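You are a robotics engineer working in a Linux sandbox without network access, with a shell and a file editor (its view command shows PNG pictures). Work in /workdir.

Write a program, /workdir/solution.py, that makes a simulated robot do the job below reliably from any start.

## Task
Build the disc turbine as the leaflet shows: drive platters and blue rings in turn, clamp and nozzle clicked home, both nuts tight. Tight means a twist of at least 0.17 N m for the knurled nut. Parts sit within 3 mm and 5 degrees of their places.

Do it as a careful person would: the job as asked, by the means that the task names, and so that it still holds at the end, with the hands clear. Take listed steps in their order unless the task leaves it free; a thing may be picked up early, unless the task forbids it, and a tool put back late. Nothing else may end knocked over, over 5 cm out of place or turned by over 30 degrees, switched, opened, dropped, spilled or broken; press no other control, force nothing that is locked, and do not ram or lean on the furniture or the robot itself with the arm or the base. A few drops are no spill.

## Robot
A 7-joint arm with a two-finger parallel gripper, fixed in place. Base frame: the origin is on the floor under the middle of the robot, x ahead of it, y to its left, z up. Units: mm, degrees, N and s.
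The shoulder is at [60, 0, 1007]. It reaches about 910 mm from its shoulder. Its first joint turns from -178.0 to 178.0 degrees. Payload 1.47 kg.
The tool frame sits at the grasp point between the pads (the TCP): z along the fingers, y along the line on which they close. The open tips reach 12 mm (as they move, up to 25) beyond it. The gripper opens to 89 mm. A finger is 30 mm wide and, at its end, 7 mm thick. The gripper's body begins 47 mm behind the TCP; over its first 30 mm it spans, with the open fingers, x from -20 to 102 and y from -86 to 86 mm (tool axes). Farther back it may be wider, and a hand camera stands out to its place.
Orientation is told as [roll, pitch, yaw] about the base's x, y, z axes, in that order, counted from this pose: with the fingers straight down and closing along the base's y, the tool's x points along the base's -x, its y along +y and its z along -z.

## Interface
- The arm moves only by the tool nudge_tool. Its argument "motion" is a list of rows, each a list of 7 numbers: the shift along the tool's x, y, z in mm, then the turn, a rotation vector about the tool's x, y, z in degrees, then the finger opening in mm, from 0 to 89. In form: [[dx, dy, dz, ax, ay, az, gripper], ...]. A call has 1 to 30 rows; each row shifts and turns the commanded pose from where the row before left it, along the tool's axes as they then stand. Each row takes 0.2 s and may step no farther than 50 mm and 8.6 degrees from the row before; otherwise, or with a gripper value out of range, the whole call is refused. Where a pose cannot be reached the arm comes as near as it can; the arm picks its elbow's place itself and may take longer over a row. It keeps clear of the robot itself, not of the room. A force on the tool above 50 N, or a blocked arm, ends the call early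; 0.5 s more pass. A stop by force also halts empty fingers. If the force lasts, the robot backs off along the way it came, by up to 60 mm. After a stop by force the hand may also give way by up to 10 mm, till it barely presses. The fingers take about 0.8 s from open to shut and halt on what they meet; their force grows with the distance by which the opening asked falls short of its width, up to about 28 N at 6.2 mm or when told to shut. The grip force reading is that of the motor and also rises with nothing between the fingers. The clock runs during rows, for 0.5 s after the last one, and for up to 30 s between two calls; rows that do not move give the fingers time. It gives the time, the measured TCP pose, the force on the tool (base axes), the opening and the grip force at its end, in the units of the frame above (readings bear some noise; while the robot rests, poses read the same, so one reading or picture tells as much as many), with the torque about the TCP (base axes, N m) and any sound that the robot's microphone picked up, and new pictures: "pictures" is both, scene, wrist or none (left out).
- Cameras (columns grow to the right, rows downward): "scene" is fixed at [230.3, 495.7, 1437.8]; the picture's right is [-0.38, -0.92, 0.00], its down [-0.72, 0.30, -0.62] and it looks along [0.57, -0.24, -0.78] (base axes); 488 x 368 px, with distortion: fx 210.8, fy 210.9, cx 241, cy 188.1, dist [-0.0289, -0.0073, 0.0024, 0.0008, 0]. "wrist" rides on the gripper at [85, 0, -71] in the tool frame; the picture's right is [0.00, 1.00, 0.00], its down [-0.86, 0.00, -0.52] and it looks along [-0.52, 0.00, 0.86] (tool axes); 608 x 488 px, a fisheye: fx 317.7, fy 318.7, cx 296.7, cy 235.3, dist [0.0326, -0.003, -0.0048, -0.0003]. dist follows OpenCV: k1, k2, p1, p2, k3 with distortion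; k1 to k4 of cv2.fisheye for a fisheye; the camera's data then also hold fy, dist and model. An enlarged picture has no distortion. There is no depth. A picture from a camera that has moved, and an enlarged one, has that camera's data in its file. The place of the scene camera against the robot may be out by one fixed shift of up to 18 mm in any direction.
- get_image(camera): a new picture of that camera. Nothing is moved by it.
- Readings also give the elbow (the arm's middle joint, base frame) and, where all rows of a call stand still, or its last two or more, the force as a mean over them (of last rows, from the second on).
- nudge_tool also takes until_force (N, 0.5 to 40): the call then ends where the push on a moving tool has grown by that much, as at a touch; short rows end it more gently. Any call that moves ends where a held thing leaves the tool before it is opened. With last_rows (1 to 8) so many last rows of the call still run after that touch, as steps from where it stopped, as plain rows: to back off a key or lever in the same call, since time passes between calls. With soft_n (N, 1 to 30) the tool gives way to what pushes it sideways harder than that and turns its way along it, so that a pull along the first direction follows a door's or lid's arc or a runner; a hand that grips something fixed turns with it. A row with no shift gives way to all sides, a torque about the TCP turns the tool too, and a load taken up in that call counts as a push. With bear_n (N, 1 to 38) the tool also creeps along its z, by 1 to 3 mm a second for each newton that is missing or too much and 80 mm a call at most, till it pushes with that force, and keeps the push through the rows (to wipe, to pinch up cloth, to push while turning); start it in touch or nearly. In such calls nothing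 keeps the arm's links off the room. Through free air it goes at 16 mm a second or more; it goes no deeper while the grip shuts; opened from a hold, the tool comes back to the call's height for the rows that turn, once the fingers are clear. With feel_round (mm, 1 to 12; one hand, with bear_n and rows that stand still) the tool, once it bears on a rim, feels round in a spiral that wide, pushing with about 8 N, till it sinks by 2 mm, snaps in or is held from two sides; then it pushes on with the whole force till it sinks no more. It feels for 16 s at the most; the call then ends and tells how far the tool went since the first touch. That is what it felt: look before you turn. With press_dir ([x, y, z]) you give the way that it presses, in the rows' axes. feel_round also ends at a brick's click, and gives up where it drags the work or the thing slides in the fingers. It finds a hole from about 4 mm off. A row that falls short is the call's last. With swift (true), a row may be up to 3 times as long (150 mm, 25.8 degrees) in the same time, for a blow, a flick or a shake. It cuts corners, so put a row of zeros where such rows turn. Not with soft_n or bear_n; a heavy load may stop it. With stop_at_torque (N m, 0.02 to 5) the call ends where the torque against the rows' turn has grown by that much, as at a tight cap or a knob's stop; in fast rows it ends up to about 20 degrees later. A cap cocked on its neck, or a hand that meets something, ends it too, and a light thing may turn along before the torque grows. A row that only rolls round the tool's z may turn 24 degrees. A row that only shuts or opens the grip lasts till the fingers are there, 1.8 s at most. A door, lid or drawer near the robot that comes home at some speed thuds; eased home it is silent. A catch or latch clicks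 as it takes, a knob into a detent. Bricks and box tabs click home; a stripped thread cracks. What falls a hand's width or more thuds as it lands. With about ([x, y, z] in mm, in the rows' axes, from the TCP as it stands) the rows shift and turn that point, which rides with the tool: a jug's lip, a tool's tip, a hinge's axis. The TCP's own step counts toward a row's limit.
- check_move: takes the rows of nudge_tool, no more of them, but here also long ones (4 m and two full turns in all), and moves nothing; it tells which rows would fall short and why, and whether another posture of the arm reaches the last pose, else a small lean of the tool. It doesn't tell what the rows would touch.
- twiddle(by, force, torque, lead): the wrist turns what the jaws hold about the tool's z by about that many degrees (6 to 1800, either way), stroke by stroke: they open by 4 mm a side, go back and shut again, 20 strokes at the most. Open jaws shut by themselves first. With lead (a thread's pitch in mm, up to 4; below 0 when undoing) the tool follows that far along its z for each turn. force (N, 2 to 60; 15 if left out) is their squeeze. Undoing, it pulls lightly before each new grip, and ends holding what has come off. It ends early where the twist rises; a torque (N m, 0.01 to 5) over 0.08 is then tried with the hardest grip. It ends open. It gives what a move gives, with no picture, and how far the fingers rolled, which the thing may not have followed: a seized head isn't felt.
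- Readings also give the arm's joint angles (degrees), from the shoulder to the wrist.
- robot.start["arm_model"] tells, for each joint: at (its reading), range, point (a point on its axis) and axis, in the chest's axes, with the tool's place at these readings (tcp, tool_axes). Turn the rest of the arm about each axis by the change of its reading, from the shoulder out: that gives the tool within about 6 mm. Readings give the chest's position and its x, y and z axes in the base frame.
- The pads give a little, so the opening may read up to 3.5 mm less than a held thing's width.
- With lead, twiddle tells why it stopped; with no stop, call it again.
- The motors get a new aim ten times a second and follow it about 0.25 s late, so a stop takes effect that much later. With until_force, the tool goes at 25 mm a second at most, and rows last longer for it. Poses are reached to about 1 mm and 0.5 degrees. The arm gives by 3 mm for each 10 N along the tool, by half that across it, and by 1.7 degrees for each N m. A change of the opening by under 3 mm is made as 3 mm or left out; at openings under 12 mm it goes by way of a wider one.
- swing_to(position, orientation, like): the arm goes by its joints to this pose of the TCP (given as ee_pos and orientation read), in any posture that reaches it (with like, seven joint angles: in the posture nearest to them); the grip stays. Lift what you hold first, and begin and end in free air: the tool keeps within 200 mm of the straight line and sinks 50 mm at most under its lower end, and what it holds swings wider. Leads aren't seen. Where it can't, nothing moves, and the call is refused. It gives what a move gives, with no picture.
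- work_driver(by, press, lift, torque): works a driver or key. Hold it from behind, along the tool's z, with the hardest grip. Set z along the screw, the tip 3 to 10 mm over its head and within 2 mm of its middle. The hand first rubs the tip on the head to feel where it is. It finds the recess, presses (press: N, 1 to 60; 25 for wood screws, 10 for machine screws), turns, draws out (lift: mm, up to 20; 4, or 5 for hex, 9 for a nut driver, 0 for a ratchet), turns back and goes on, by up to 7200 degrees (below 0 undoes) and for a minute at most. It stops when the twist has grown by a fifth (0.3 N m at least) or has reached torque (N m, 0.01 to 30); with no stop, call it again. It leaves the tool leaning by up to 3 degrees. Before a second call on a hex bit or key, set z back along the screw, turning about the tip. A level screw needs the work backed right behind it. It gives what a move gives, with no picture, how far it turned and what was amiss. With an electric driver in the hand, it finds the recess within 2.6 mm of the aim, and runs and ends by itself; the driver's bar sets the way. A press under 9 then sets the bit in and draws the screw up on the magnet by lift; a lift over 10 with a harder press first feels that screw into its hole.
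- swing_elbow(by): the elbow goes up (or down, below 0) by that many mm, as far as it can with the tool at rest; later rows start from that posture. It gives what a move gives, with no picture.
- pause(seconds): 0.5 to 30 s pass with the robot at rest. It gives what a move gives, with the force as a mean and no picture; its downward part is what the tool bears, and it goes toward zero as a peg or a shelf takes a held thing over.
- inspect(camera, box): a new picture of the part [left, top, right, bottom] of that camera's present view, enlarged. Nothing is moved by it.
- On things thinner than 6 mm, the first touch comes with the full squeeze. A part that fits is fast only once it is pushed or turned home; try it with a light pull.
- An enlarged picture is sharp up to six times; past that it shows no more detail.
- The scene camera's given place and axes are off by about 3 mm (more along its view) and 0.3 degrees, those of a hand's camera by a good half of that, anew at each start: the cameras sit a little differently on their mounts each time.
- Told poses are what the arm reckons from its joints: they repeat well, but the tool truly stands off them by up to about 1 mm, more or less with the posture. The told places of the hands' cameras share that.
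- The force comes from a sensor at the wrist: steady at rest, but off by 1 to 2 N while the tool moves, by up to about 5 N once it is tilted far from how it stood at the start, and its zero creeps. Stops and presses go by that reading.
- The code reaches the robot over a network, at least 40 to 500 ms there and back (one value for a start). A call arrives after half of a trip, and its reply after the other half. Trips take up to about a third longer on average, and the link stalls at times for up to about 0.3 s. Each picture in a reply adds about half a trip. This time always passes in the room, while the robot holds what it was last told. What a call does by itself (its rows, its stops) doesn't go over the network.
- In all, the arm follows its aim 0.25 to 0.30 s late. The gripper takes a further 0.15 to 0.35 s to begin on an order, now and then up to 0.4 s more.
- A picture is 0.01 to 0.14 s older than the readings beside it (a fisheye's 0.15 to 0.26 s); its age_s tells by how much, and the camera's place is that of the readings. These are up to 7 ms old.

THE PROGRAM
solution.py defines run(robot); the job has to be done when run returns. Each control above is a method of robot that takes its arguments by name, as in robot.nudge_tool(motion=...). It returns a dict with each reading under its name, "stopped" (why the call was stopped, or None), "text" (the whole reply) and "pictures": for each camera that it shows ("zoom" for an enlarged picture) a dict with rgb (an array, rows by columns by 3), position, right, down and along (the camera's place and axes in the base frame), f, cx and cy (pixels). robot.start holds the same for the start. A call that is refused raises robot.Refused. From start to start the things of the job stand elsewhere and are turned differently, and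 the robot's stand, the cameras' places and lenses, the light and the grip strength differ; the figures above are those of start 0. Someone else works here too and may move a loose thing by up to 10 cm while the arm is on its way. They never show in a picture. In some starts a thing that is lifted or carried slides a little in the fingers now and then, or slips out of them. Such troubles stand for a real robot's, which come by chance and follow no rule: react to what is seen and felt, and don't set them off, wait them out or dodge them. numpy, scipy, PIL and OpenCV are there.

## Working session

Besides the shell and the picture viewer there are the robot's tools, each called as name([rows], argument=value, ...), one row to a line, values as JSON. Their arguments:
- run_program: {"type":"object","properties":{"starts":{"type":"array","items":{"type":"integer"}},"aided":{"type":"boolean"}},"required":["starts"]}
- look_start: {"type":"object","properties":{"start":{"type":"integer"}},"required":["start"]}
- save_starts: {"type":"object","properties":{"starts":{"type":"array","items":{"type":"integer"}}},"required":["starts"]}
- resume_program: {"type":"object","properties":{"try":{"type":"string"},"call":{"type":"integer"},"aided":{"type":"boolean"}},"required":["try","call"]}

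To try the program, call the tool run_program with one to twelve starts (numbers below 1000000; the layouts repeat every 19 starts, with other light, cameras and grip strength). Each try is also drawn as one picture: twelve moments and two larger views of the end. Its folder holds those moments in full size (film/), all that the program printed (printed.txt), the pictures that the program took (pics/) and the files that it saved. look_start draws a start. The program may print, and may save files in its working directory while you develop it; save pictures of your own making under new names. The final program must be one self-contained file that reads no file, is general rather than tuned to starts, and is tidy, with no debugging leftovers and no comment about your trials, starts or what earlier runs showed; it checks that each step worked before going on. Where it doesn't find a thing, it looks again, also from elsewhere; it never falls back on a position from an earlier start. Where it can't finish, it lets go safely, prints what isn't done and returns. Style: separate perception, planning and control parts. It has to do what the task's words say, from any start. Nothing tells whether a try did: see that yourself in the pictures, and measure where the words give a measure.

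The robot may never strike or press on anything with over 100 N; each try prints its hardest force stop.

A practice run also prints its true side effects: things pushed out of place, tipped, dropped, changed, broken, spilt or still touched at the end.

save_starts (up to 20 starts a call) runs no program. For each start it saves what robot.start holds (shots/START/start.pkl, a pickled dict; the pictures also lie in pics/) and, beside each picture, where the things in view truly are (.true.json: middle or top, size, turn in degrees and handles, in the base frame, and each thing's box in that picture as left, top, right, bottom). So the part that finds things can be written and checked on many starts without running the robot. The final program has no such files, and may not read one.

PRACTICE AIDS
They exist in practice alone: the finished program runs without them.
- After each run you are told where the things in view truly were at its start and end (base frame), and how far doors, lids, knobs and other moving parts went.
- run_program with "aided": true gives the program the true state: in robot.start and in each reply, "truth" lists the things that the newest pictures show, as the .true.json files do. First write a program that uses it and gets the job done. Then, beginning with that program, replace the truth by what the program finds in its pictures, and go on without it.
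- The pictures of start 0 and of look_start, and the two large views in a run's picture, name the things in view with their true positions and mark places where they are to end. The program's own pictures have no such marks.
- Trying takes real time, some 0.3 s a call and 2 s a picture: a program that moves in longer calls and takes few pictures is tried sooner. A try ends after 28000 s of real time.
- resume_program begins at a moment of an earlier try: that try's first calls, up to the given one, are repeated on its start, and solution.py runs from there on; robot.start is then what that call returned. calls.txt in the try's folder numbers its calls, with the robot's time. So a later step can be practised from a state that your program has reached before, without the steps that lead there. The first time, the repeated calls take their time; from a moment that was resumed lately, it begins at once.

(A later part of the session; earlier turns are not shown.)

run_program(starts=[22,23,29,32,26,25,28], aided=true)

```text
start 22: the program ran to its end; ended at 678 s after 191 calls; force stops 0; side effects: none; picture: runs/030_start22/film.png
truly, at the start (base frame, mm): turbine base middle [500.0, 368.0, 779.0], turned -45.0 degrees; rotor hub middle [132.0, 406.0, 759.0], turned -44.0 degrees; drive platter middle [194.0, 454.0, 762.0], turned -45.0 degrees; spacer ring middle [468.0, 136.0, 760.0], turned -43.0 degrees; drive platter middle [289.0, 420.0, 762.0], turned -45.0 degrees; spacer ring middle [507.0, 179.0, 760.0], turned -43.0 degrees; drive platter middle [255.0, 515.0, 762.0], turned -45.0 degrees; spacer ring middle [547.0, 221.0, 760.0], turned -43.0 degrees; drive platter middle [350.0, 481.0, 762.0], turned -45.0 degrees; spacer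 ring middle [587.0, 264.0, 760.0], turned -43.0 degrees; drive platter middle [315.0, 576.0, 762.0], turned -45.0 degrees; turbine casing middle [588.0, 85.0, 762.0], turned -122.0 degrees; turbine cover middle [715.0, 185.0, 751.0], turned 32.0 degrees; platter clamp middle [338.0, 305.0, 745.0], turned -27.0 degrees; air nozzle middle [678.0, 316.0, 756.0], turned 104.0 degrees; knurled nut middle [507.0, 529.0, 750.0], turned -112.0 degrees
truly, at the end (base frame, mm): turbine base middle [500.0, 368.0, 779.0], turned -45.0 degrees; rotor hub middle [132.0, 406.0, 759.0], turned -44.0 degrees; drive platter middle [194.0, 454.0, 762.0], turned -45.0 degrees; spacer ring middle [468.0, 136.0, 760.0], turned -43.0 degrees; drive platter middle [289.0, 420.0, 762.0], turned -45.0 degrees; spacer ring middle [507.0, 179.0, 760.0], turned -43.0 degrees; drive platter middle [255.0, 515.0, 762.0], turned -45.0 degrees; spacer ring middle [547.0, 221.0, 760.0], turned -43.0 degrees; drive platter middle [350.0, 481.0, 762.0], turned -45.0 degrees; spacer ring middle [587.0, 264.0, 760.0], turned -43.0 degrees; drive platter middle [315.0, 576.0, 762.0], turned -45.0 degrees; turbine casing middle [493.0, 362.0, 777.0], turned -45.0 degrees; turbine cover middle [715.0, 185.0, 751.0], turned 32.0 degrees; platter clamp middle [338.0, 305.0, 745.0], turned -27.0 degrees; air nozzle middle [401.0, 184.0, 756.0], turned -61.0 degrees; knurled nut middle [507.0, 529.0, 750.0], turned -112.0 degrees
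9.0, 900.0] o=[0.1, 0.1, 95.9] F=[0.1, 0.6, 0.2] T=[-0.09, 0.02, -0.01] w=88.8 g=0.0 J=[8, -13, 20, 141, 6, 51, 108] 
#190 r1 nudge_tool {'motion': 3} t=677.0 p=[394.6, 179.1, 900.2] o=[0.1, 0.1, 93.4] F=[0.1, 0.7, 0.2] T=[-0.1, 0.02, -0.01] w=88.8 g=0.0 J=[7, -13, 20, 141, 6, 51, 110] mean force: [0.06, 0.61, 0.11]
#191 r2 inspect
   stray nozzle near [400. 183. 756.] score 0.42 mid [399.2  183.56 755.69] tilt 0 24s
   grasps 6 cost 0.6 lean 0 side 271 0.0s
defeat: test time is over
                                                                                                                                                                                                                                                                                                                                                                                                                                                                                                                                                                                                                                                                                                                                                                                                                                                                                                                                                                                                                                                                                                                                                                                                                                                                                                                                                                                                                                                                                                                                                                                                                                                                                                                                                                                                                                                                                                                                                                                       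                                                                                real 1070 calls 192

start 23: the program ran to its end; ended at 408 s after 130 calls; force stops 0; side effects: none; picture: runs/030_start23/film.png
truly, at the start (base frame, mm): turbine base middle [524.0, 336.0, 779.0], turned -55.0 degrees; rotor hub middle [383.0, 229.0, 759.0], turned 50.0 degrees; drive platter middle [229.0, 416.0, 762.0], turned -47.0 degrees; spacer ring middle [522.0, 126.0, 760.0], turned -42.0 degrees; drive platter middle [323.0, 378.0, 762.0], turned -47.0 degrees; spacer ring middle [561.0, 169.0, 760.0], turned -42.0 degrees; drive platter middle [292.0, 475.0, 762.0], turned -47.0 degrees; spacer ring middle [600.0, 212.0, 760.0], turned -42.0 degrees; drive platter middle [386.0, 437.0, 762.0], turned -47.0 degrees; spacer ring middle [639.0, 255.0, 760.0], turned -42.0 degrees; drive platter middle [354.0, 534.0, 762.0], turned -47.0 degrees; turbine casing middle [590.0, 48.0, 762.0], turned -122.0 degrees; turbine cover middle [700.0, 140.0, 751.0], turned -53.0 degrees; platter clamp middle [454.0, 572.0, 745.0], turned -104.0 degrees; air nozzle middle [480.0, 190.0, 756.0], turned 159.0 degrees; knurled nut middle [444.0, 245.0, 750.0], turned -19.0 degrees
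truly, at the end (base frame, mm): turbine base middle [524.0, 336.0, 779.0], turned -55.0 degrees; rotor hub middle [383.0, 229.0, 759.0], turned 50.0 degrees; drive platter middle [229.0, 416.0, 762.0], turned -47.0 degrees; drive platter middle [323.0, 378.0, 762.0], turned -47.0 degrees; spacer ring middle [561.0, 169.0, 760.0], turned -42.0 degrees; drive platter middle [292.0, 475.0, 762.0], turned -47.0 degrees; drive platter middle [386.0, 437.0, 762.0], turned -47.0 degrees; spacer ring middle [639.0, 255.0, 760.0], turned -42.0 degrees; drive platter middle [354.0, 534.0, 762.0], turned -47.0 degrees; turbine casing middle [516.0, 331.0, 777.0], turned -55.0 degrees; turbine cover middle [700.0, 140.0, 751.0], turned -53.0 degrees; platter clamp middle [454.0, 572.0, 745.0], turned -104.0 degrees; air nozzle middle [482.0, 307.0, 808.0], turned -115.0 degrees; knurled nut middle [444.0, 245.0, 750.0], turned -19.0 degrees; knurled nut middle [424.0, 135.0, 750.0], turned -43.0 degrees; ring holder middle [596.0, 208.0, 751.0], turned -42.0 degrees
3, 20, 3, 116, 1, 44, -90] mean force: [1.08, -0.62, -0.1]
#129 r2 nudge_tool {'motion': 7} t=407.8 p=[481.1, 306.5, 880.6] o=[0.5, 1.5, -55.3] F=[0.3, -0.3, -0.3] T=[0.03, 0.04, 0.02] w=25.9 g=0.1 J=[32, 15, 3, 113, 1, 51, -90] mean force: [0.27, -0.44, -0.19]
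#130 r2 inspect
       truth air nozzle [482, 307, 808, 2] y-115.0
     fit nozzle score 0.64 at [480.91 306.47 791.97] yaw -55.1 tilt 0.9 change [-0.74 -0.12 -6.29  0.89 -0.17 -0.19]
   error [-0.69  0.13  0.71] 0.9
test: done
                                                                                                                                                                                                                                                                                                                                                                                                                                                                                                                                                                                                                                                                                                                                                                                                                                                                                                                                                                                                                                                                                                                                                                                                                                                                                                                                                                                                                                                                                                                                                                                                                                                                                                                                                                                                                                                                                                                                                                                                                                                                       real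 721 calls 131

start 29: the program ran to its end; ended at 428 s after 130 calls; force stops 0; side effects: none; picture: runs/030_start29/film.png
truly, at the start (base frame, mm): turbine base middle [429.0, 245.0, 779.0], turned -53.0 degrees; rotor hub middle [621.0, 330.0, 759.0], turned 143.0 degrees; drive platter middle [167.0, 347.0, 762.0], turned -41.0 degrees; spacer ring middle [463.0, 84.0, 760.0], turned -45.0 degrees; drive platter middle [264.0, 320.0, 762.0], turned -41.0 degrees; spacer ring middle [504.0, 125.0, 760.0], turned -45.0 degrees; drive platter middle [223.0, 412.0, 762.0], turned -41.0 degrees; spacer ring middle [545.0, 166.0, 760.0], turned -45.0 degrees; drive platter middle [321.0, 385.0, 762.0], turned -41.0 degrees; spacer ring middle [586.0, 207.0, 760.0], turned -45.0 degrees; drive platter middle [279.0, 477.0, 762.0], turned -41.0 degrees; turbine casing middle [574.0, -5.0, 762.0], turned -142.0 degrees; turbine cover middle [684.0, 144.0, 751.0], turned 25.0 degrees; platter clamp middle [289.0, 209.0, 745.0], turned 27.0 degrees; air nozzle middle [399.0, 114.0, 756.0], turned -90.0 degrees; knurled nut middle [384.0, 588.0, 750.0], turned -36.0 degrees
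truly, at the end (base frame, mm): turbine base middle [429.0, 245.0, 779.0], turned -53.0 degrees; rotor hub middle [621.0, 330.0, 759.0], turned 143.0 degrees; drive platter middle [167.0, 347.0, 762.0], turned -41.0 degrees; spacer ring middle [463.0, 84.0, 760.0], turned -45.0 degrees; drive platter middle [264.0, 320.0, 762.0], turned -41.0 degrees; spacer ring middle [504.0, 125.0, 760.0], turned -45.0 degrees; drive platter middle [223.0, 412.0, 762.0], turned -41.0 degrees; spacer ring middle [545.0, 166.0, 760.0], turned -45.0 degrees; drive platter middle [321.0, 385.0, 762.0], turned -41.0 degrees; spacer ring middle [586.0, 207.0, 760.0], turned -45.0 degrees; drive platter middle [279.0, 477.0, 762.0], turned -41.0 degrees; turbine casing middle [423.0, 239.0, 777.0], turned -53.0 degrees; turbine cover middle [684.0, 144.0, 751.0], turned 25.0 degrees; platter clamp middle [289.0, 209.0, 745.0], turned 27.0 degrees; air nozzle middle [389.0, 214.0, 808.0], turned 67.0 degrees; knurled nut middle [384.0, 588.0, 750.0], turned -36.0 degrees
0, -1, 44, 144, -2, 36, 89] mean force: [0.5, -0.33, -0.2]
#129 r2 nudge_tool {'motion': 7} t=427.2 p=[388.1, 214.8, 879.6] o=[-0.3, 2.0, 126.7] F=[0.7, -0.1, -0.8] T=[0.02, 0.11, 0.01] w=25.9 g=0.1 J=[-8, -11, 42, 141, 7, 46, 82] mean force: [0.66, -0.07, -0.64]
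#130 r2 inspect
       truth air nozzle [389, 214, 808, 2] y67.0
     fit nozzle score 0.62 at [389.06 213.8  792.42] yaw -53.1 tilt 1.0 change [ 0.48  0.01 -5.54 -0.4  -0.89 -0.16]
   error [ 0.73 -0.1   1.46] 1.0
test: done
                                                                                                                                                                                                                                                                                                                                                                                                                                                                                                                                                                                                                                                                                                                                                                                                                                                                                                                                                                                                                                                                                                                                                                                                                                                                                                                                                                                                                                                                                                                                                                                                                                                                                                                                                                                                                                                                                                                                                                                                                                                                       real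 681 calls 131

start 32: the program ran to its end; ended at 631 s after 205 calls; force stops 0; side effects: turbine nozzle is still touched; picture: runs/030_start32/film.png
truly, at the start (base frame, mm): turbine base middle [529.0, 261.0, 779.0], turned 145.0 degrees; rotor hub middle [264.0, 235.0, 759.0], turned -85.0 degrees; drive platter middle [296.0, 379.0, 762.0], turned -41.0 degrees; spacer ring middle [524.0, 70.0, 760.0], turned -47.0 degrees; drive platter middle [394.0, 351.0, 762.0], turned -41.0 degrees; spacer ring middle [566.0, 109.0, 760.0], turned -47.0 degrees; drive platter middle [353.0, 444.0, 762.0], turned -41.0 degrees; spacer ring middle [609.0, 149.0, 760.0], turned -47.0 degrees; drive platter middle [451.0, 416.0, 762.0], turned -41.0 degrees; spacer ring middle [651.0, 188.0, 760.0], turned -47.0 degrees; drive platter middle [410.0, 509.0, 762.0], turned -41.0 degrees; turbine casing middle [624.0, -19.0, 762.0], turned -132.0 degrees; turbine cover middle [797.0, 145.0, 751.0], turned -49.0 degrees; platter clamp middle [387.0, 200.0, 745.0], turned -162.0 degrees; air nozzle middle [747.0, 291.0, 756.0], turned -159.0 degrees; knurled nut middle [684.0, 365.0, 750.0], turned 92.0 degrees
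truly, at the end (base frame, mm): turbine base middle [529.0, 261.0, 779.0], turned 145.0 degrees; rotor hub middle [264.0, 235.0, 759.0], turned -85.0 degrees; drive platter middle [296.0, 379.0, 762.0], turned -41.0 degrees; spacer ring middle [523.0, 69.0, 760.0], turned -47.0 degrees; drive platter middle [394.0, 351.0, 762.0], turned -41.0 degrees; spacer ring middle [565.0, 110.0, 760.0], turned -47.0 degrees; drive platter middle [353.0, 444.0, 762.0], turned -41.0 degrees; spacer ring middle [608.0, 148.0, 760.0], turned -47.0 degrees; drive platter middle [451.0, 416.0, 762.0], turned -41.0 degrees; spacer ring middle [650.0, 187.0, 760.0], turned -47.0 degrees; drive platter middle [410.0, 509.0, 762.0], turned -41.0 degrees; turbine casing middle [524.0, 254.0, 777.0], turned -35.0 degrees; turbine cover middle [797.0, 145.0, 751.0], turned -49.0 degrees; platter clamp middle [387.0, 200.0, 745.0], turned -162.0 degrees; air nozzle middle [639.0, 69.0, 867.0], turned -158.0 degrees; knurled nut middle [684.0, 365.0, 750.0], turned 92.0 degrees
T=[-0.04, -0.07, 0.0] w=16.1 g=27.5 J=[24, 27, -22, 97, 12, 58, 38] 
#204 r7 nudge_tool {'motion': 20} t=631.3 p=[626.6, 53.4, 880.2] o=[-0.2, -30.1, 52.3] F=[-0.2, 0.4, -0.9] T=[-0.02, -0.05, -0.02] w=16.1 g=27.7 J=[24, 17, -26, 118, 53, 39, 88] mean force: [-0.21, 0.43, -0.85]
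#205 r2 inspect
       truth air nozzle [639, 69, 867, 0] y-158.0
     fit nozzle score 0.59 at [640.    70.66 849.83] yaw 142.4 tilt 0.9 change [ 0.24 -0.46  0.37 -0.02 -1.27 -0.23]
defeat: test time is over
                                                                                                                                                                                                                                                                                                                                                                                                                                                                                                                                                                                                                                                                                                                                                                                                                                                                                                                                                                                                                                                                                                                                                                                                                                                                                                                                                                                                                                                                                                                                                                                                                                                                                                                                                                                                                                                                                                                                                                                                                                                                       real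 1067 calls 206

start 26: the program ran to its end; ended at 410 s after 132 calls; force stops 0; side effects: none; picture: runs/030_start26/film.png
truly, at the start (base frame, mm): turbine base middle [465.0, 347.0, 779.0], turned -26.0 degrees; rotor hub middle [350.0, 591.0, 759.0], turned 170.0 degrees; drive platter middle [164.0, 392.0, 762.0], turned -41.0 degrees; spacer ring middle [428.0, 119.0, 760.0], turned -45.0 degrees; drive platter middle [261.0, 364.0, 762.0], turned -41.0 degrees; spacer ring middle [469.0, 161.0, 760.0], turned -45.0 degrees; drive platter middle [220.0, 457.0, 762.0], turned -41.0 degrees; spacer ring middle [510.0, 202.0, 760.0], turned -45.0 degrees; drive platter middle [318.0, 428.0, 762.0], turned -41.0 degrees; spacer ring middle [551.0, 243.0, 760.0], turned -45.0 degrees; drive platter middle [277.0, 521.0, 762.0], turned -41.0 degrees; turbine casing middle [513.0, 25.0, 762.0], turned -52.0 degrees; turbine cover middle [631.0, 141.0, 751.0], turned 136.0 degrees; platter clamp middle [386.0, 204.0, 745.0], turned -165.0 degrees; air nozzle middle [586.0, 81.0, 756.0], turned 122.0 degrees; knurled nut middle [273.0, 260.0, 750.0], turned 53.0 degrees
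truly, at the end (base frame, mm): turbine base middle [465.0, 347.0, 779.0], turned -26.0 degrees; rotor hub middle [350.0, 591.0, 759.0], turned 170.0 degrees; drive platter middle [164.0, 392.0, 762.0], turned -41.0 degrees; spacer ring middle [428.0, 119.0, 760.0], turned -45.0 degrees; drive platter middle [261.0, 364.0, 762.0], turned -41.0 degrees; spacer ring middle [469.0, 161.0, 760.0], turned -45.0 degrees; drive platter middle [220.0, 457.0, 762.0], turned -41.0 degrees; spacer ring middle [510.0, 202.0, 760.0], turned -45.0 degrees; drive platter middle [318.0, 428.0, 762.0], turned -41.0 degrees; spacer ring middle [551.0, 243.0, 760.0], turned -45.0 degrees; drive platter middle [277.0, 521.0, 762.0], turned -41.0 degrees; turbine casing middle [460.0, 338.0, 777.0], turned -26.0 degrees; turbine cover middle [631.0, 141.0, 751.0], turned 136.0 degrees; platter clamp middle [386.0, 204.0, 745.0], turned -165.0 degrees; air nozzle middle [443.0, 301.0, 807.0], turned -147.0 degrees; knurled nut middle [273.0, 260.0, 750.0], turned 53.0 degrees
 -32, 123, 16, 43, -128] mean force: [-0.52, 0.04, 0.34]
#131 r2 nudge_tool {'motion': 7} t=409.1 p=[443.4, 300.1, 879.9] o=[1.0, 1.5, -26.7] F=[-0.3, 0.1, 0.0] T=[0.0, -0.08, 0.01] w=26.0 g=0.0 J=[70, 11, -34, 121, 10, 50, -123] mean force: [-0.46, 0.08, 0.06]
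#132 r2 inspect
       truth air nozzle [443, 301, 807, 2] y-147.0
     fit nozzle score 0.64 at [442.81 300.94 791.52] yaw -26.3 tilt 1.1 change [ 0.48 -0.45 -6.75  1.08  0.31  0.02]
   error [ 0.39 -0.15  0.26] 1.1
test: done
                                                                                                                                                                                                                                                                                                                                                                                                                                                                                                                                                                                                                                                                                                                                                                                                                                                                                                                                                                                                                                                                                                                                                                                                                                                                                                                                                                                                                                                                                                                                                                                                                                                                                                                                                                                                                                                                                                                                                                                                                                                                       real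 725 calls 133

start 25: the program ran to its end; ended at 384 s after 132 calls; force stops 0; side effects: none; picture: runs/030_start25/film.png
truly, at the start (base frame, mm): turbine base middle [408.0, 395.0, 779.0], turned -50.0 degrees; rotor hub middle [358.0, 297.0, 759.0], turned 142.0 degrees; drive platter middle [132.0, 477.0, 762.0], turned -45.0 degrees; spacer ring middle [361.0, 121.0, 760.0], turned -47.0 degrees; drive platter middle [227.0, 442.0, 762.0], turned -45.0 degrees; spacer ring middle [403.0, 161.0, 760.0], turned -47.0 degrees; drive platter middle [193.0, 537.0, 762.0], turned -45.0 degrees; spacer ring middle [445.0, 201.0, 760.0], turned -47.0 degrees; drive platter middle [288.0, 502.0, 762.0], turned -45.0 degrees; spacer ring middle [487.0, 241.0, 760.0], turned -47.0 degrees; drive platter middle [254.0, 598.0, 762.0], turned -45.0 degrees; turbine casing middle [500.0, 109.0, 762.0], turned -138.0 degrees; turbine cover middle [659.0, 244.0, 751.0], turned -19.0 degrees; platter clamp middle [484.0, 460.0, 745.0], turned 19.0 degrees; air nozzle middle [431.0, 544.0, 756.0], turned 8.0 degrees; knurled nut middle [419.0, 692.0, 750.0], turned -76.0 degrees
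truly, at the end (base frame, mm): turbine base middle [408.0, 395.0, 779.0], turned -50.0 degrees; rotor hub middle [358.0, 297.0, 759.0], turned 142.0 degrees; drive platter middle [132.0, 477.0, 762.0], turned -45.0 degrees; spacer ring middle [361.0, 121.0, 760.0], turned -47.0 degrees; drive platter middle [227.0, 442.0, 762.0], turned -45.0 degrees; spacer ring middle [403.0, 161.0, 760.0], turned -47.0 degrees; drive platter middle [193.0, 537.0, 762.0], turned -45.0 degrees; spacer ring middle [445.0, 201.0, 760.0], turned -47.0 degrees; drive platter middle [288.0, 502.0, 762.0], turned -45.0 degrees; spacer ring middle [487.0, 241.0, 760.0], turned -47.0 degrees; drive platter middle [254.0, 598.0, 762.0], turned -45.0 degrees; turbine casing middle [401.0, 389.0, 777.0], turned -50.0 degrees; turbine cover middle [659.0, 244.0, 751.0], turned -19.0 degrees; platter clamp middle [484.0, 460.0, 745.0], turned 19.0 degrees; air nozzle middle [369.0, 363.0, 808.0], turned -110.0 degrees; knurled nut middle [419.0, 692.0, 750.0], turned -76.0 degrees
 13, 11, 126, -7, 41, 105] mean force: [0.1, -0.16, -0.35]
#131 r2 nudge_tool {'motion': 7} t=383.5 p=[368.0, 363.3, 879.9] o=[-0.5, 1.9, 130.0] F=[0.2, 0.0, -0.5] T=[-0.02, 0.02, -0.01] w=25.9 g=0.1 J=[39, 8, 12, 123, -5, 49, 104] mean force: [-0.04, -0.1, -0.42]
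#132 r2 inspect
       truth air nozzle [369, 363, 808, 3] y-110.0
     fit nozzle score 0.64 at [369.62 362.78 792.14] yaw -50.2 tilt 1.9 change [ 0.    0.49 -6.3  -1.32 -1.39  0.11]
   error [0.38 0.13 0.71] 1.9
test: done
                                                                                                                                                                                                                                                                                                                                                                                                                                                                                                                                                                                                                                                                                                                                                                                                                                                                                                                                                                                                                                                                                                                                                                                                                                                                                                                                                                                                                                                                                                                                                                                                                                                                                                                                                                                                                                                                                                                                                                                                                                                                       real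 655 calls 133

start 28: the program ran to its end; ended at 502 s after 168 calls; force stops 0; side effects: none; picture: runs/030_start28/film.png
truly, at the start (base frame, mm): turbine base middle [346.0, 337.0, 779.0], turned 148.0 degrees; rotor hub middle [406.0, 522.0, 759.0], turned 43.0 degrees; drive platter middle [105.0, 445.0, 762.0], turned -47.0 degrees; spacer ring middle [392.0, 153.0, 760.0], turned -45.0 degrees; drive platter middle [199.0, 407.0, 762.0], turned -47.0 degrees; spacer ring middle [433.0, 194.0, 760.0], turned -45.0 degrees; drive platter middle [168.0, 504.0, 762.0], turned -47.0 degrees; spacer ring middle [474.0, 234.0, 760.0], turned -45.0 degrees; drive platter middle [262.0, 466.0, 762.0], turned -47.0 degrees; spacer ring middle [515.0, 275.0, 760.0], turned -45.0 degrees; drive platter middle [231.0, 562.0, 762.0], turned -47.0 degrees; turbine casing middle [509.0, 81.0, 762.0], turned 77.0 degrees; turbine cover middle [703.0, 286.0, 751.0], turned 111.0 degrees; platter clamp middle [316.0, 178.0, 745.0], turned 117.0 degrees; air nozzle middle [437.0, 443.0, 756.0], turned 44.0 degrees; knurled nut middle [513.0, 375.0, 750.0], turned 65.0 degrees
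truly, at the end (base frame, mm): turbine base middle [346.0, 337.0, 779.0], turned 148.0 degrees; rotor hub middle [406.0, 522.0, 759.0], turned 43.0 degrees; drive platter middle [105.0, 445.0, 762.0], turned -47.0 degrees; spacer ring middle [392.0, 153.0, 760.0], turned -45.0 degrees; drive platter middle [199.0, 407.0, 762.0], turned -47.0 degrees; spacer ring middle [433.0, 194.0, 760.0], turned -45.0 degrees; drive platter middle [168.0, 504.0, 762.0], turned -47.0 degrees; drive platter middle [262.0, 466.0, 762.0], turned -47.0 degrees; spacer ring middle [515.0, 275.0, 760.0], turned -45.0 degrees; drive platter middle [231.0, 562.0, 762.0], turned -47.0 degrees; turbine casing middle [351.0, 345.0, 777.0], turned 148.0 degrees; turbine cover middle [703.0, 286.0, 751.0], turned 111.0 degrees; platter clamp middle [316.0, 178.0, 745.0], turned 117.0 degrees; air nozzle middle [373.0, 380.0, 807.0], turned 87.0 degrees; knurled nut middle [513.0, 375.0, 750.0], turned 65.0 degrees; knurled nut middle [231.0, 250.0, 750.0], turned 134.0 degrees
44, 15, 6, 123, 0, 41, -97] mean force: [0.33, -0.33, -0.51]
#167 r2 nudge_tool {'motion': 7} t=502.2 p=[374.5, 379.5, 880.0] o=[0.8, 1.3, -32.7] F=[0.2, -0.4, -0.5] T=[0.06, 0.04, -0.01] w=26.0 g=0.1 J=[43, 10, 7, 120, 0, 49, -98] mean force: [0.1, -0.35, -0.52]
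#168 r2 inspect
       truth air nozzle [373, 380, 807, 1] y87.0
     fit nozzle score 0.60 at [373.44 380.22 791.06] yaw 146.2 tilt 0.7 change [-1.01  0.42 -7.14  0.61  0.3  -1.12]
   error [-1.09  0.59 -0.14] 0.7
test: done
                                                                                                                                                                                                                                                                                                                                                                                                                                                                                                                                                                                                                                                                                                                                                                                                                                                                                                                                                                                                                                                                                                                                                                                                                                                                                                                                                                                                                                                                                                                                                                                                                                                                                                                                                                                                                                                                                                                                                                                                                                                                       real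 790 calls 169
```

```bash
cd /workdir; for s in 22 32 28 23; do echo == $s; grep -E "^[a-z]+( [0-9])?: |stray|truth air nozzle|grasps|lower" runs/030_start$s/printed.txt | cut -c1-160 | tail -n +8| head -70; done
```

```text
== 22
   lower [-0.6 -0.2 -0.8]
       truth air nozzle [685, 346, 747, 90] y166.0
nozzle: dropped for the test
   stray nozzle near [678. 316. 861.] score 0.43 mid [683.63 345.56 745.31] tilt 90 92s
   grasps 760 cost 109.0 lean 10 side 133 1.8s
   grasps 760 cost 109.5 lean 10 side 133 1.6s
   lower [ 0.4  1.5 21.7]
   lower [0.6 0.6 1.2]
       truth air nozzle [685, 346, 860, 90] y166.0
       truth air nozzle [360, 360, 859, 91] y39.0
   lower [ 0.4 -0.3 -1.9]
       truth air nozzle [360, 359, 747, 90] y37.0
   stray nozzle near [358. 359. 744.] score 0.00 mid [358.5  358.9  759.71] tilt 0 87s
   stray nozzle near [452. 338. 784.] score 0.00 mid [452.   338.   799.59] tilt 0 38s
   stray nozzle near [358. 358. 744.] score 0.28 mid [357.66 359.56 744.7 ] tilt 105 36s
   stray nozzle near [480. 326. 744.] score 0.00 mid [480.   326.   759.59] tilt 0 18s
   stray nozzle near [696. -30. 755.] score 0.00 mid [695.52 -30.25 770.59] tilt 0 19s
   stray nozzle near [ -68. -498.  744.] score 0.00 mid [ -68.   -498.    759.59] tilt 0 17s
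   stray nozzle near [ -40. -494.  761.] score 0.00 mid [ -40.   -494.    776.59] tilt 0 17s
   stray nozzle near [  -6. -484.  784.] score 0.00 mid [  -6.   -484.    799.59] tilt 0 17s
   stray nozzle near [359. 363. 755.] score 0.50 mid [358.37 357.73 745.85] tilt 90 18s
   grasps 760 cost 65.7 lean 60 side 102 1.2s
   grasps 760 cost 66.8 lean 60 side 101 1.2s
   lower [-0.5 -0.3 22.2]
   lower [ 0.  -0.3 -0.1]
       truth air nozzle [359, 359, 860, 90] y37.0
       truth air nozzle [401, 186, 866, 1] y-62.0
   lower [-0.2 -1.2  0.8]
       truth air nozzle [401, 184, 756, 0] y-61.0
   stray nozzle near [400. 183. 756.] score 0.42 mid [399.2  183.56 755.69] tilt 0 24s
   grasps 6 cost 0.6 lean 0 side 271 0.0s
defeat: test time is over
== 32
   lower [0.1 0.3 0.3]
       truth air nozzle [720, 251, 747, 90] y-159.0
nozzle: dropped for the test
   stray nozzle near [747. 291. 859.] score 0.00 mid [746.66 290.55 874.44] tilt 0 99s
   stray nozzle near [718. 254. 744.] score 0.49 mid [719.2  250.76 746.47] tilt 90 45s
   grasps 760 cost 88.0 lean 12 side 270 5.4s
   grasps 760 cost 87.9 lean 12 side 269 6.3s
   lower [-0.2  0.7 22.1]
   lower [0.4 0.5 8.2]
nozzle: the fingers met something
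   stray nozzle near [720. 250. 746.] score 0.40 mid [719.32 250.64 746.94] tilt 90 27s
   grasps 760 cost 120.4 lean 12 side 270 1.5s
   grasps 760 cost 120.5 lean 12 side 270 2.1s
   lower [ 0.3  0.7 18.3]
   lower [0.4 0.8 0.1]
       truth air nozzle [720, 251, 856, 90] y-159.0
       truth air nozzle [676, 97, 856, 91] y-160.0
   lower [ 0.1  1.  -0.9]
       truth air nozzle [673, 96, 747, 90] y-170.0
   stray nozzle near [676.  97. 746.] score 0.43 mid [673.14  95.9  746.54] tilt 90 49s
   grasps 760 cost 53.3 lean 60 side 88 0.8s
   grasps 760 cost 54.3 lean 60 side 88 1.0s
   lower [-0.6  1.4 20. ]
   lower [-0.3  0.9  0.5]
       truth air nozzle [673, 96, 858, 90] y-170.0
nozzle: stopped in row 30: the held thing left the tool; the commanded pose is now the measured one
       truth air nozzle [588, 95, 755, 141] y-36.0
   stray nozzle near [633.  73. 858.] score 0.00 mid [633.42  72.81 874.04] tilt 0 28s
   stray nozzle near [586.  98. 761.] score 0.49 mid [588.24  95.51 754.24] tilt 141 17s
   grasps 1064 cost 207.9 lean 22 side 249 2.3s
   grasps 1064 cost 223.7 lean 22 side 249 2.3s
   lower [ 0.3  0.5 32.5]
   lower [-0.1  0.4  0.7]
       truth air nozzle [589, 94, 864, 142] y-51.0
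       truth air nozzle [645, 58, 857, 93] y-47.0
   lower [ 0.2  0.1 -1.6]
       truth air nozzle [648, 59, 747, 90] y21.0
   stray nozzle near [645.  57. 746.] score 0.45 mid [648.43  58.66 746.31] tilt 90 24s
   grasps 760 cost 54.7 lean 60 side 73 0.9s
   grasps 760 cost 56.4 lean 60 side 73 0.9s
   lower [ 0.1 -1.  21.3]
   lower [ 0.6 -0.2 -0.4]
       truth air nozzle [649, 59, 860, 90] y21.0
       truth air nozzle [639, 69, 867, 0] y-158.0
defeat: test time is over
== 28
   lower [0.3 0.1 1.1]
       truth air nozzle [441, 457, 747, 90] y3.0
nozzle: dropped for the test
   stray nozzle near [437. 443. 860.] score 0.49 mid [441.33 457.4  746.69] tilt 90 101s
   grasps 760 cost 79.5 lean 10 side 137 2.7s
   grasps 760 cost 78.7 lean 10 side 137 0.7s
   lower [-0.6 -0.2 22.2]
       truth air nozzle [447, 396, 747, 90] y2.0
nozzle: it is no longer where it was seen
   stray nozzle near [441. 458. 746.] score 0.00 mid [441.3  457.55 762.17] tilt 0 32s
   stray nozzle near [448. 394. 745.] score 0.52 mid [447.66 396.23 746.61] tilt 91 39s
   grasps 760 cost 81.3 lean 12 side 134 0.9s
   grasps 760 cost 80.2 lean 12 side 134 1.4s
   lower [-0.5  0.3 21.9]
   lower [-0.3 -0.7  0.2]
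       truth air nozzle [447, 397, 860, 90] y2.0
       truth air nozzle [603, 247, 860, 91] y-171.0
   lower [ 0.6 -0.3 -0.5]
       truth air nozzle [607, 248, 747, 90] y-154.0
   stray nozzle near [608. 248. 746.] score 0.47 mid [607.77 247.75 747.08] tilt 90 67s
   grasps 190 cost 29.9 lean 60 side 87 0.4s
   grasps 190 cost 29.5 lean 60 side 87 0.2s
   lower [-0.  -0.1 21.1]
   lower [-0.2 -0.5 -0.2]
       truth air nozzle [608, 248, 860, 90] y-154.0
       truth air nozzle [600, 261, 866, 1] y56.0
   lower [-0.   0.2  0.2]
       truth air nozzle [600, 261, 756, 0] y56.0
   stray nozzle near [600. 263. 756.] score 0.50 mid [600.71 261.01 755.62] tilt 0 27s
   grasps 6 cost 0.8 lean 0 side 90 0.0s
   grasps 6 cost 0.8 lean 0 side 90 0.0s
   lower [-0.3 -0.7 31.7]
   lower [ 0.1 -0.3 -0. ]
       truth air nozzle [374, 380, 861, 0] y87.0
   lower [0.3 0.9 5.9]
       truth air nozzle [373, 380, 807, 1] y87.0
test: done
== 23
   lower [-0.1 -0.2  0.4]
       truth air nozzle [503, 195, 747, 90] y116.0
nozzle: dropped for the test
   stray nozzle near [480. 190. 854.] score 0.42 mid [502.03 194.77 746.63] tilt 90 103s
   grasps 760 cost 82.8 lean 10 side 178 2.2s
   grasps 760 cost 82.3 lean 10 side 178 1.1s
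   lower [-1.  -0.2 21.4]
   lower [-1.  -0.2  1.9]
       truth air nozzle [503, 194, 858, 90] y114.0
       truth air nozzle [406, 290, 857, 90] y-174.0
   lower [-0.4 -0.4 -0.5]
       truth air nozzle [402, 289, 747, 90] y-171.0
   stray nozzle near [405. 290. 747.] score 0.48 mid [401.68 289.11 746.67] tilt 90 86s
   grasps 760 cost 74.2 lean 60 side 302 3.1s
   grasps 760 cost 73.9 lean 60 side 302 1.6s
   lower [-0.4 -0.1 21.3]
   lower [-0.1  0.1 -0.6]
       truth air nozzle [402, 289, 860, 90] y-171.0
       truth air nozzle [367, 290, 866, 1] y-106.0
   lower [-0.2  0.2  0.1]
       truth air nozzle [367, 290, 756, 0] y-106.0
   stray nozzle near [366. 292. 756.] score 0.52 mid [366.06 289.07 755.73] tilt 0 70s
   grasps 6 cost 0.8 lean 0 side 329 0.0s
   grasps 6 cost 0.8 lean 0 side 329 0.0s
   lower [-0.4  0.4 30.8]
   lower [-0.1  0.1 -0.2]
       truth air nozzle [482, 307, 861, 0] y-115.0
   lower [-0.   0.8  6.4]
       truth air nozzle [482, 307, 808, 2] y-115.0
test: done
```

```bash
cd /workdir && cp -r src /tmp/src_v3i && dev/mk.sh final && awk 'length>120 {print FILENAME": "FNR}' src/*; python3 -m pyflakes solution.py 2>&1 | head; grep -nE "open\(|pickle|imwrite|truth|TODO|print\(|\bstart [0-9]|trial|earlier|debug" solution.py; cat src/a_head.py src/i_scout.py src/f_eyes.py
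```

```text
2070 solution.py
python3.13: No module named pyflakes
863:    def changes(self, kind, height, earlier, known):
864:        """Places that have changed since an earlier top view and now have the kind's colour."""
866:        changed = np.maximum(ramp(np.abs(self.layer("shade", height) - earlier.layer("shade", height)), 0.1, 0.3),
867:                             ramp(colour - earlier.layer(kind.colour, height), 0.1, 0.5))
943:def likely_places(top, earlier, kind, bench, known):
946:    changes = [change for height in (5, 22, 45) for change in top.changes(kind, bench + height, earlier, known)]
1788:                print(f"{step.name}: {setback}")
1975:            print(f"{step.name}: no click was heard under the full push")
2067:        print("The turbine is built.")
2069:        print(f"Giving up: {reason}. Not done: {', '.join(step.name for step in builder.steps)}.")
"""Builds the disc turbine of the leaflet with one arm and its wrist camera.

Order: hub, five platters with four rings between them, clamp, casing, nozzle, cover, two nuts.
Lengths are in mm, angles in degrees, forces in N. Poses are 4 x 4 matrices in the base frame.
"""
from collections import Counter
from contextlib import suppress
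from dataclasses import dataclass, replace
from functools import cached_property, lru_cache
from itertools import product

import cv2
import numpy as np
from scipy.spatial import cKDTree
from scipy.spatial.transform import Rotation

# ======================================================================================
# Geometry
# ======================================================================================

UP = np.array([0.0, 0.0, 1.0])
LEVEL = np.array([1.0, 1.0, 0.0])
FINGERS_DOWN = np.diag([-1.0, 1.0, -1.0])


def make_pose(position=(0, 0, 0), axes=None):
    pose = np.eye(4)
    pose[:3, 3] = position
    if axes is not None:
        pose[:3, :3] = axes
    return pose


def turn(vector):
    """Rotation matrix of a rotation vector given in degrees."""
    return Rotation.from_rotvec(np.asarray(vector, float), degrees=True).as_matrix()


def turn_vector(axes):
    return Rotation.from_matrix(axes).as_rotvec(degrees=True)


def upright(x, y, z, yaw=0.0):
    return make_pose((x, y, z), turn((0, 0, yaw)))


def shifted(pose, shift):
    return make_pose(pose[:3, 3] + shift, pose[:3, :3])


def raised(pose, height):
    return shifted(pose, UP * height)


def inverse(pose):
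    return make_pose(-pose[:3, :3].T @ pose[:3, 3], pose[:3, :3].T)


def between(start, end, share):
    rotation = turn(share * turn_vector(end[:3, :3] @ start[:3, :3].T))
    return make_pose(start[:3, 3] + share * (end[:3, 3] - start[:3, 3]), rotation @ start[:3, :3])


def nearest_on(way, pose):
    """The pose on the straight lines through some poses that lies nearest to another one."""
    def foot(start, end):
        line = end[:3, 3] - start[:3, 3]
        return between(start, end, np.clip((pose[:3, 3] - start[:3, 3]) @ line / (line @ line + 1e-9), 0, 1))

    return min(map(foot, way, way[1:]), key=lambda other: np.linalg.norm(other[:3, 3] - pose[:3, 3]))


def carry(pose, points):
    """Points of a frame, told in the frame in which that frame has the given pose."""
    return np.asarray(points, float) @ pose[:3, :3].T + pose[:3, 3]


def yaw_of(pose):
    return float(np.degrees(np.arctan2(pose[1, 0], pose[0, 0])))


def angle_between(a, b):
    return float(np.degrees(np.arccos(np.clip(unit(a) @ unit(b), -1, 1))))


def angle_about(axis, a, b):
    """The turn about an axis that brings a to b, both being square to it."""
    return float(np.degrees(np.arctan2(np.cross(a, b) @ axis, a @ b)))


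def tilt_of(part):
    return angle_between(part[:3, 2], UP)


def lean_of(tool):
    return angle_between(tool[:3, 2], -UP)


def wrap(angle, period=360.0):
    return (angle + period / 2) % period - period / 2


def heading(angle):
    return np.array([np.cos(np.radians(angle)), np.sin(np.radians(angle)), 0.0])


def unit(vectors):
    return vectors / (np.linalg.norm(vectors, axis=-1, keepdims=True) + 1e-12)


def flat_distance(a, b):
    return float(np.linalg.norm(a[:2, 3] - b[:2, 3]))


def around(span, step):
    return step * np.arange(-int(span / step), int(span / step) + 1)


def grid_of(*axes):
    """All combinations of the values given for shift x, y, z and turn x, y, z."""
    axes = (*axes, *[0.0] * (6 - len(axes)))
    return np.stack(np.meshgrid(*axes, indexing="ij"), -1).reshape(-1, 6).astype(float)


ARCS = ((490, 90), (530, 270), (380, 60), (420, 300))  # from which to look over the bench: radius and hand's side
FARTHEST = 840.0  # from the shoulder; the hand cannot take what lies beyond


class Scout:
    """Moves the camera about to learn what stands where."""

    def __init__(self, arm, eyes, planner):
        self.arm, self.eyes, self.planner = arm, eyes, planner
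        self.space, self.layout = planner.space, planner.layout
        self.first_top = None

    def lookouts(self, radius, side):
        azimuths = sorted(range(-60, 101, 20), reverse=self.space.polar(self.arm.pose)[0] > 20)
        return [self.space.pose_at(azimuth, radius, TRAVEL_HEIGHT + 70, side, 10) for azimuth in azimuths]

    def sweep(self, radius, side):
        """Whole pictures from an arc over the bench."""
        self.arm.opening, views = WIDEST_OPENING, []
        for lookout in self.lookouts(radius, side):
            with suppress(Setback):
                self.arm.travel(lookout)
            views.append(self.eyes.whole())
        return views

    def survey(self):
        """Finds the turbine's base, calibrates the camera on it, and finds the parts."""
        self.arm.swing_to(raised(self.lookouts(*ARCS[0])[0], 30))
        for arc in ARCS:
            views = self.sweep(*arc)
            for base in find_things(TopView(views), BASE, BENCH_HEIGHT)[:3]:
                with suppress(Setback):
                    self.calibrate(base)
                    return self.take_stock(TopView([view.corrected(self.eyes.mount_error) for view in views]))
                self.arm.rise()
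        raise Defeat("the turbine's base was not found")

    def take_stock(self, top):
        """Enters the waiting parts and the free bench into the layout."""
        layout, self.first_top = self.layout, top
        for kind in KINDS[1:]:
            found = find_things(top, kind, layout.bench, layout.things())[:kind.count]
            layout.loose += [thing for thing in found if thing.score > LEAST_LEAD]
            if kind.rest and found and found[0].score > SURE_LEAD:
                layout.holders.append(holder_points([thing for thing in found if thing.score > SURE_LEAD]))
        layout.homes = np.array([thing.pose[:3, 3] for thing in layout.things() if thing.score > SURE_LEAD])
        layout.bench_map = BenchMap(top, layout.bench, layout.things(), self.space.shoulder)

    def calibrate(self, base):
        """Measures the base from four sides and by touch; this also tells how the camera sits on its mount."""
        self.arm.unwind(base.pose, 0)
        (azimuth, radius), views, sightings = self.space.polar(base.pose), [], []
        self.arm.opening = WIDEST_OPENING
        for side in (45, 115, 245, 315):
            self.arm.travel(self.space.pose_at(azimuth, np.clip(radius - 20, 280, 625), TRAVEL_HEIGHT, side))
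            views.append(self.eyes.enlarged(base.points))
            sightings.append(self.eyes.measure(base, [], 12.0, views[-1], depth=14.0))
            if not sightings[-1].seen:
                raise Setback("this is not the base")
        _, base = calibrate_camera(views, sightings, BENCH_HEIGHT)
        if not base.seen:
            raise Setback("the views of the base disagree")
        self.layout.bench = self.feel_bench(base.pose)
        self.eyes.mount_error, self.layout.base = calibrate_camera(views, sightings, self.layout.bench)

    def feel_bench(self, base_pose):
        """The height of the bench, from a touch on the base's plate."""
        spot = min((self.space.polar(base_pose @ upright(0, y, 0)) for y in (-37, 37)), key=lambda polar: polar[1])
        self.arm.opening = 14.0
        height = PLATE_TOP + tip_reach(self.arm.opening)
        touch = self.space.pose_at(*spot, BENCH_HEIGHT + height, 300)
        self.arm.travel(over(touch))
        if not self.arm.probe((raised(touch, 12), 4.9), (raised(touch, -10), 1.0), force=3.0):
            raise Setback("the base was not felt")
        bench = self.arm.pose[2, 3] - height
        self.arm.rise()
        return bench

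    def track_base(self, held):
        """Measures the base anew past a held part; tells whether it still stands about where it stood."""
        base = self.layout.base
        view, others = self.eyes.enlarged(base.points), [*self.layout.things()[1:], held]
        near, wide = (self.eyes.measure(base, others, span, view) for span in (0, 5))
        fresh = wide if wide.score > near.score + 0.15 else near
        if not fresh.seen:
            fresh = self.eyes.measure(self.eyes.measure_pushed(base), [held], 9.0)
        if fresh.seen:
            self.layout.base = Thing(BASE, upright(*fresh.pose[:2, 3], self.layout.bench, yaw_of(fresh.pose)), 1.0)
        return flat_distance(base.pose, self.layout.base.pose) < 6

    def examine(self, kind, point, span, far_side):
        """Looks from two sides for a part that lies in any way near a point."""
        heights, reach = self.layout.bench + np.array([0, 85]), span + kind.shape.radius
        corners = grid_of((-reach, reach), (-reach, reach), heights)[:, :3] + point * LEVEL
        self.arm.opening, views = WIDEST_OPENING, []
        self.arm.unwind(make_pose(point))
        for tool in self.planner.viewpoints(point, far_side)[::1 if self.arm.side < 180 else -1]:
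            with suppress(Setback):
                self.arm.travel(tool)
            views.append(self.eyes.enlarged(corners, 0))
        return find_stray(views, kind, point, span, heights, self.layout.things())

    def leads(self, kind, last_place):
        """Yields likely places for a part, how far off each may be, and whether it was looked at before."""
        if last_place is not None:
            yield last_place, 55.0 if kind.large else 35.0, False
        span, visited = 55.0 if kind is CASING else 22.0, []
        for arc in ARCS:
            top = TopView(self.sweep(*arc), self.first_top.white)
            self.arm.unwind(self.layout.base.pose, 0)
            known = [thing for thing in self.layout.things() if thing.score > SURE_LEAD or thing.kind is kind]
            points = likely_places(top, self.first_top, kind, self.layout.bench, known)
            if last_place is not None:
                points.sort(key=lambda point: np.linalg.norm((point - last_place) * LEVEL) > 160)
            for place in map(make_pose, points):
                visits = sum(flat_distance(place, other) < span / 2 for other in visited)
                if visits < 2 and self.space.polar(place)[1] < FARTHEST:
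                    visited.append(place)
                    yield place[:3, 3], span, visits > 0

    def search(self, kind, last_place):
        """Finds a part that is not where it should be."""
        for lead in self.leads(kind, last_place):
            thing = self.examine(kind, *lead)
            if thing.seen:
                return thing
        raise Defeat(f"the {kind.name} was not found")


def attitudes_of(kind):
    """The ways in which a part may lie."""
    step, steepest = (10, 50) if kind.large else (15, 90 if kind.reversible else 180)
    found = []
    for tilt in range(0, steepest + 1, step):
        count = max(1, round(360 * np.sin(np.radians(tilt)) / step))
        for way in np.arange(count) * 360 / count:
            for spin in range(0, kind.period or 1, (8 if tilt else 4) if kind.large else 30):
                found.append(turn(heading(way) * tilt) @ turn(UP * (way + spin)))
    if kind.flanks:
        upsets = [180 * heading(0), *(90 * heading(flank + 90 + roll) for flank in kind.flanks for roll in (-4, 4))]
        found += [turn(UP * yaw) @ turn(upset) for upset in upsets for yaw in range(0, 360, 4)]
    return found


def settled(thing):
    """The same thing, told the right way up if it has none, and upright if it is nearly so."""
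    if thing.kind is CASING and abs(tilt_of(thing.pose) - 90) < 30:
        return Thing(TOPPLED_CASING, thing.pose, thing.score)
    middle = make_pose((0, 0, thing.kind.shape.height / 2))
    pose = thing.pose @ middle
    if thing.kind.reversible and tilt_of(pose) > 90:
        pose = pose @ make_pose(axes=turn((180, 0, 0)))
    if np.sin(np.radians(min(tilt_of(pose), 90))) * thing.kind.shape.radius < 0.8:
        pose = upright(*pose[:3, 3], yaw_of(pose))
    return Thing(thing.kind, pose @ inverse(middle), thing.score)


def by_its_inlet(matcher, pose):
    """The casing's pose and its score: its clear body fits at any turn and either end up, so the inlet decides."""
    def brass(option):
        return sum(view.brass_within(CASING.shape, option) for view in matcher.views)

    options = []
    for end in (pose, pose @ make_pose(UP * CASING_TOP, turn((0, 180, 0)))):
        spun = max((end @ upright(0, 0, 0, spin) for spin in range(0, 360, 2)), key=brass)
        options.append(matcher.refine(matcher.refine(spun, ANYHOW), ANYHOW))
    best = max(options, key=lambda option: brass(option) * matcher.evidence(option))
    return best, matcher.score(best)


def find_stray(views, kind, point, span, heights, known):
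    """A part that lies in any way within span of a point and is none of the known things."""
    matcher, cell = Matcher(views, kind.shape, blockers_near(point, known)), np.clip(kind.shape.radius / 16, 0.6, 2)
    slab = grid_of(around(span, cell), around(span, cell), around(6.1 * cell, cell))[:, :3] + point * LEVEL
    regions = [slab + UP * height for height in np.arange(heights[0] + 5 * cell, heights[1] + 6 * cell, 13 * cell)]
    for fit in matcher.free_fits(attitudes_of(kind), regions, cell):
        thing = Thing(kind, *(by_its_inlet(matcher, fit[0]) if kind is CASING else fit))
        weakest = min(Matcher([view], kind.shape, matcher.blockers).score(thing.pose) for view in views)
        plausible = weakest > 0.6 * kind.likeness and thing.points[:, 2].min() > heights[0] - 3
        if kind in (NUT, NOZZLE):
            plausible &= np.mean([view.brass_within(kind.shape, thing.pose) for view in views]) > 0.05
        if plausible and not any(map(thing.overlaps, known)):
            return settled(thing)
    return Thing(kind, make_pose(point))


class Eyes:
    """Takes pictures with the wrist camera and measures things in them."""

    def __init__(self, robot, arm):
        self.robot, self.arm = robot, arm
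        self.lens = View.of(robot.start["pictures"]["wrist"], np.eye(4), [])
        self.mount = inverse(arm.pose) @ self.lens.camera
        self.mount_error = np.eye(4)

    def view_of(self, picture):
        return View.of(picture, self.mount_error, [(hand_shape(round(self.arm.width)), self.arm.pose)])

    def whole(self):
        return self.view_of(self.robot.get_image(camera="wrist")["pictures"]["wrist"])

    def enlarged(self, points, margin=8.0):
        """An enlarged view of some points and a margin round them."""
        self.lens.camera = self.arm.pose @ self.mount
        pixels, size = self.lens.project(points), np.array(self.lens.rgb.shape[1::-1])
        half = np.ptp(pixels, axis=0).max() / 2 + margin * self.lens.pixels_per_mm(points.mean(0))
        half = np.clip(half, 40, 0.42 * size.min())
        middle = np.clip((pixels.min(0) + pixels.max(0)) / 2, half, size - half)
        box = [int(value) for value in (*(middle - half), *(middle + half))]
        picture = self.robot.inspect(camera="wrist", box=box)["pictures"]["zoom"]
        return self.view_of(picture).reduced(points.mean(0), 6.0)

    def measure(self, thing, others, span, view=None, depth=0.0):
        """A resting thing as a new picture shows it, if it is within span, and in height within depth, of its pose."""
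        view = view or self.enlarged(thing.points, span + 3)
        slack = UPRIGHT if depth else ON_BENCH if tilt_of(thing.pose) < 0.5 else NEARBY
        turns = around(3, 1) if thing.kind.large else around(30, 10) if thing.kind.period else [0]
        guesses = [thing.pose @ upright(0, 0, height, yaw) for yaw in turns for height in around(depth, 2)]
        matcher = Matcher([view], thing.kind.shape, blockers_near(thing.face, others))
        return Thing(thing.kind, *matcher.best_fit(guesses, grid_of(around(span, 1), around(span, 1)), slack,
                                                   keep=2, tries=14 if slack is NEARBY else 3))

    def measure_pushed(self, thing):
        """A large thing that has been pushed along the bench, roughly, from a whole picture."""
        guesses = [thing.pose @ upright(x, y, 0, yaw) for x, y in product(around(88, 44), repeat=2)
                   for yaw in around(88, 4) if np.hypot(x, y) < 110]
        matcher = Matcher([self.whole()], thing.kind.shape)
        return Thing(thing.kind, *matcher.best_fit(guesses, grid_of(around(21, 3), around(21, 3)), ON_BENCH,
                                                   tries=60, resolution=0.4, reaches=(5, 4, 3, 2, 1, 1)))

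    def measure_held(self, kind, hold, span):
        """The part between the fingers, if it has slid by no more than span from its pose in the tool frame."""
        tool = self.arm.pose
        expected = tool @ hold
        view = self.enlarged(carry(expected, kind.shape.points), span + 4)
        matcher = Matcher([view], kind.shape, pivot=(0, 0, max(kind.tips, 0) + 1), axes=tool[:3, :3])
        spins = around(span, 2) if kind.large else around(3 * span, 6) if kind.period else [0]
        guesses = [matcher.changed(expected @ upright(0, 0, 0, spin), np.array([0, 0, 0, 0, swivel, 0]))
                   for spin in spins for swivel in around(3 * span - 6, 3)]
        shifts = grid_of(around(span, 1), around(1, 1), around(span, 1))
        return Thing(kind, *matcher.best_fit(guesses, shifts, (2, 1, 0.5, 0.5, 2, 3), keep=2, tries=4))

    def measure_seated(self, kind, seat, depth, others):
        """A part that is on its pin or in its socket, at most depth short of its seat."""
        view = self.enlarged(carry(seat, kind.shape.points), 8 + depth / 4)
        yaws = around(30, 10) if kind is NOZZLE else (0, 180) if kind is CASING else (0,)
        guesses = [seat @ upright(0, 0, height, yaw) for yaw in yaws for height in np.arange(0, depth + 4, 7)]
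        shifts = grid_of(around(1, 1), around(1, 1), around(3, 1))
        matcher = Matcher([view], kind.shape, blockers_near(seat[:3, 3], others))
        return Thing(kind, *matcher.best_fit(guesses, shifts, (1, 1, 3, 2, 2, 3)))
```

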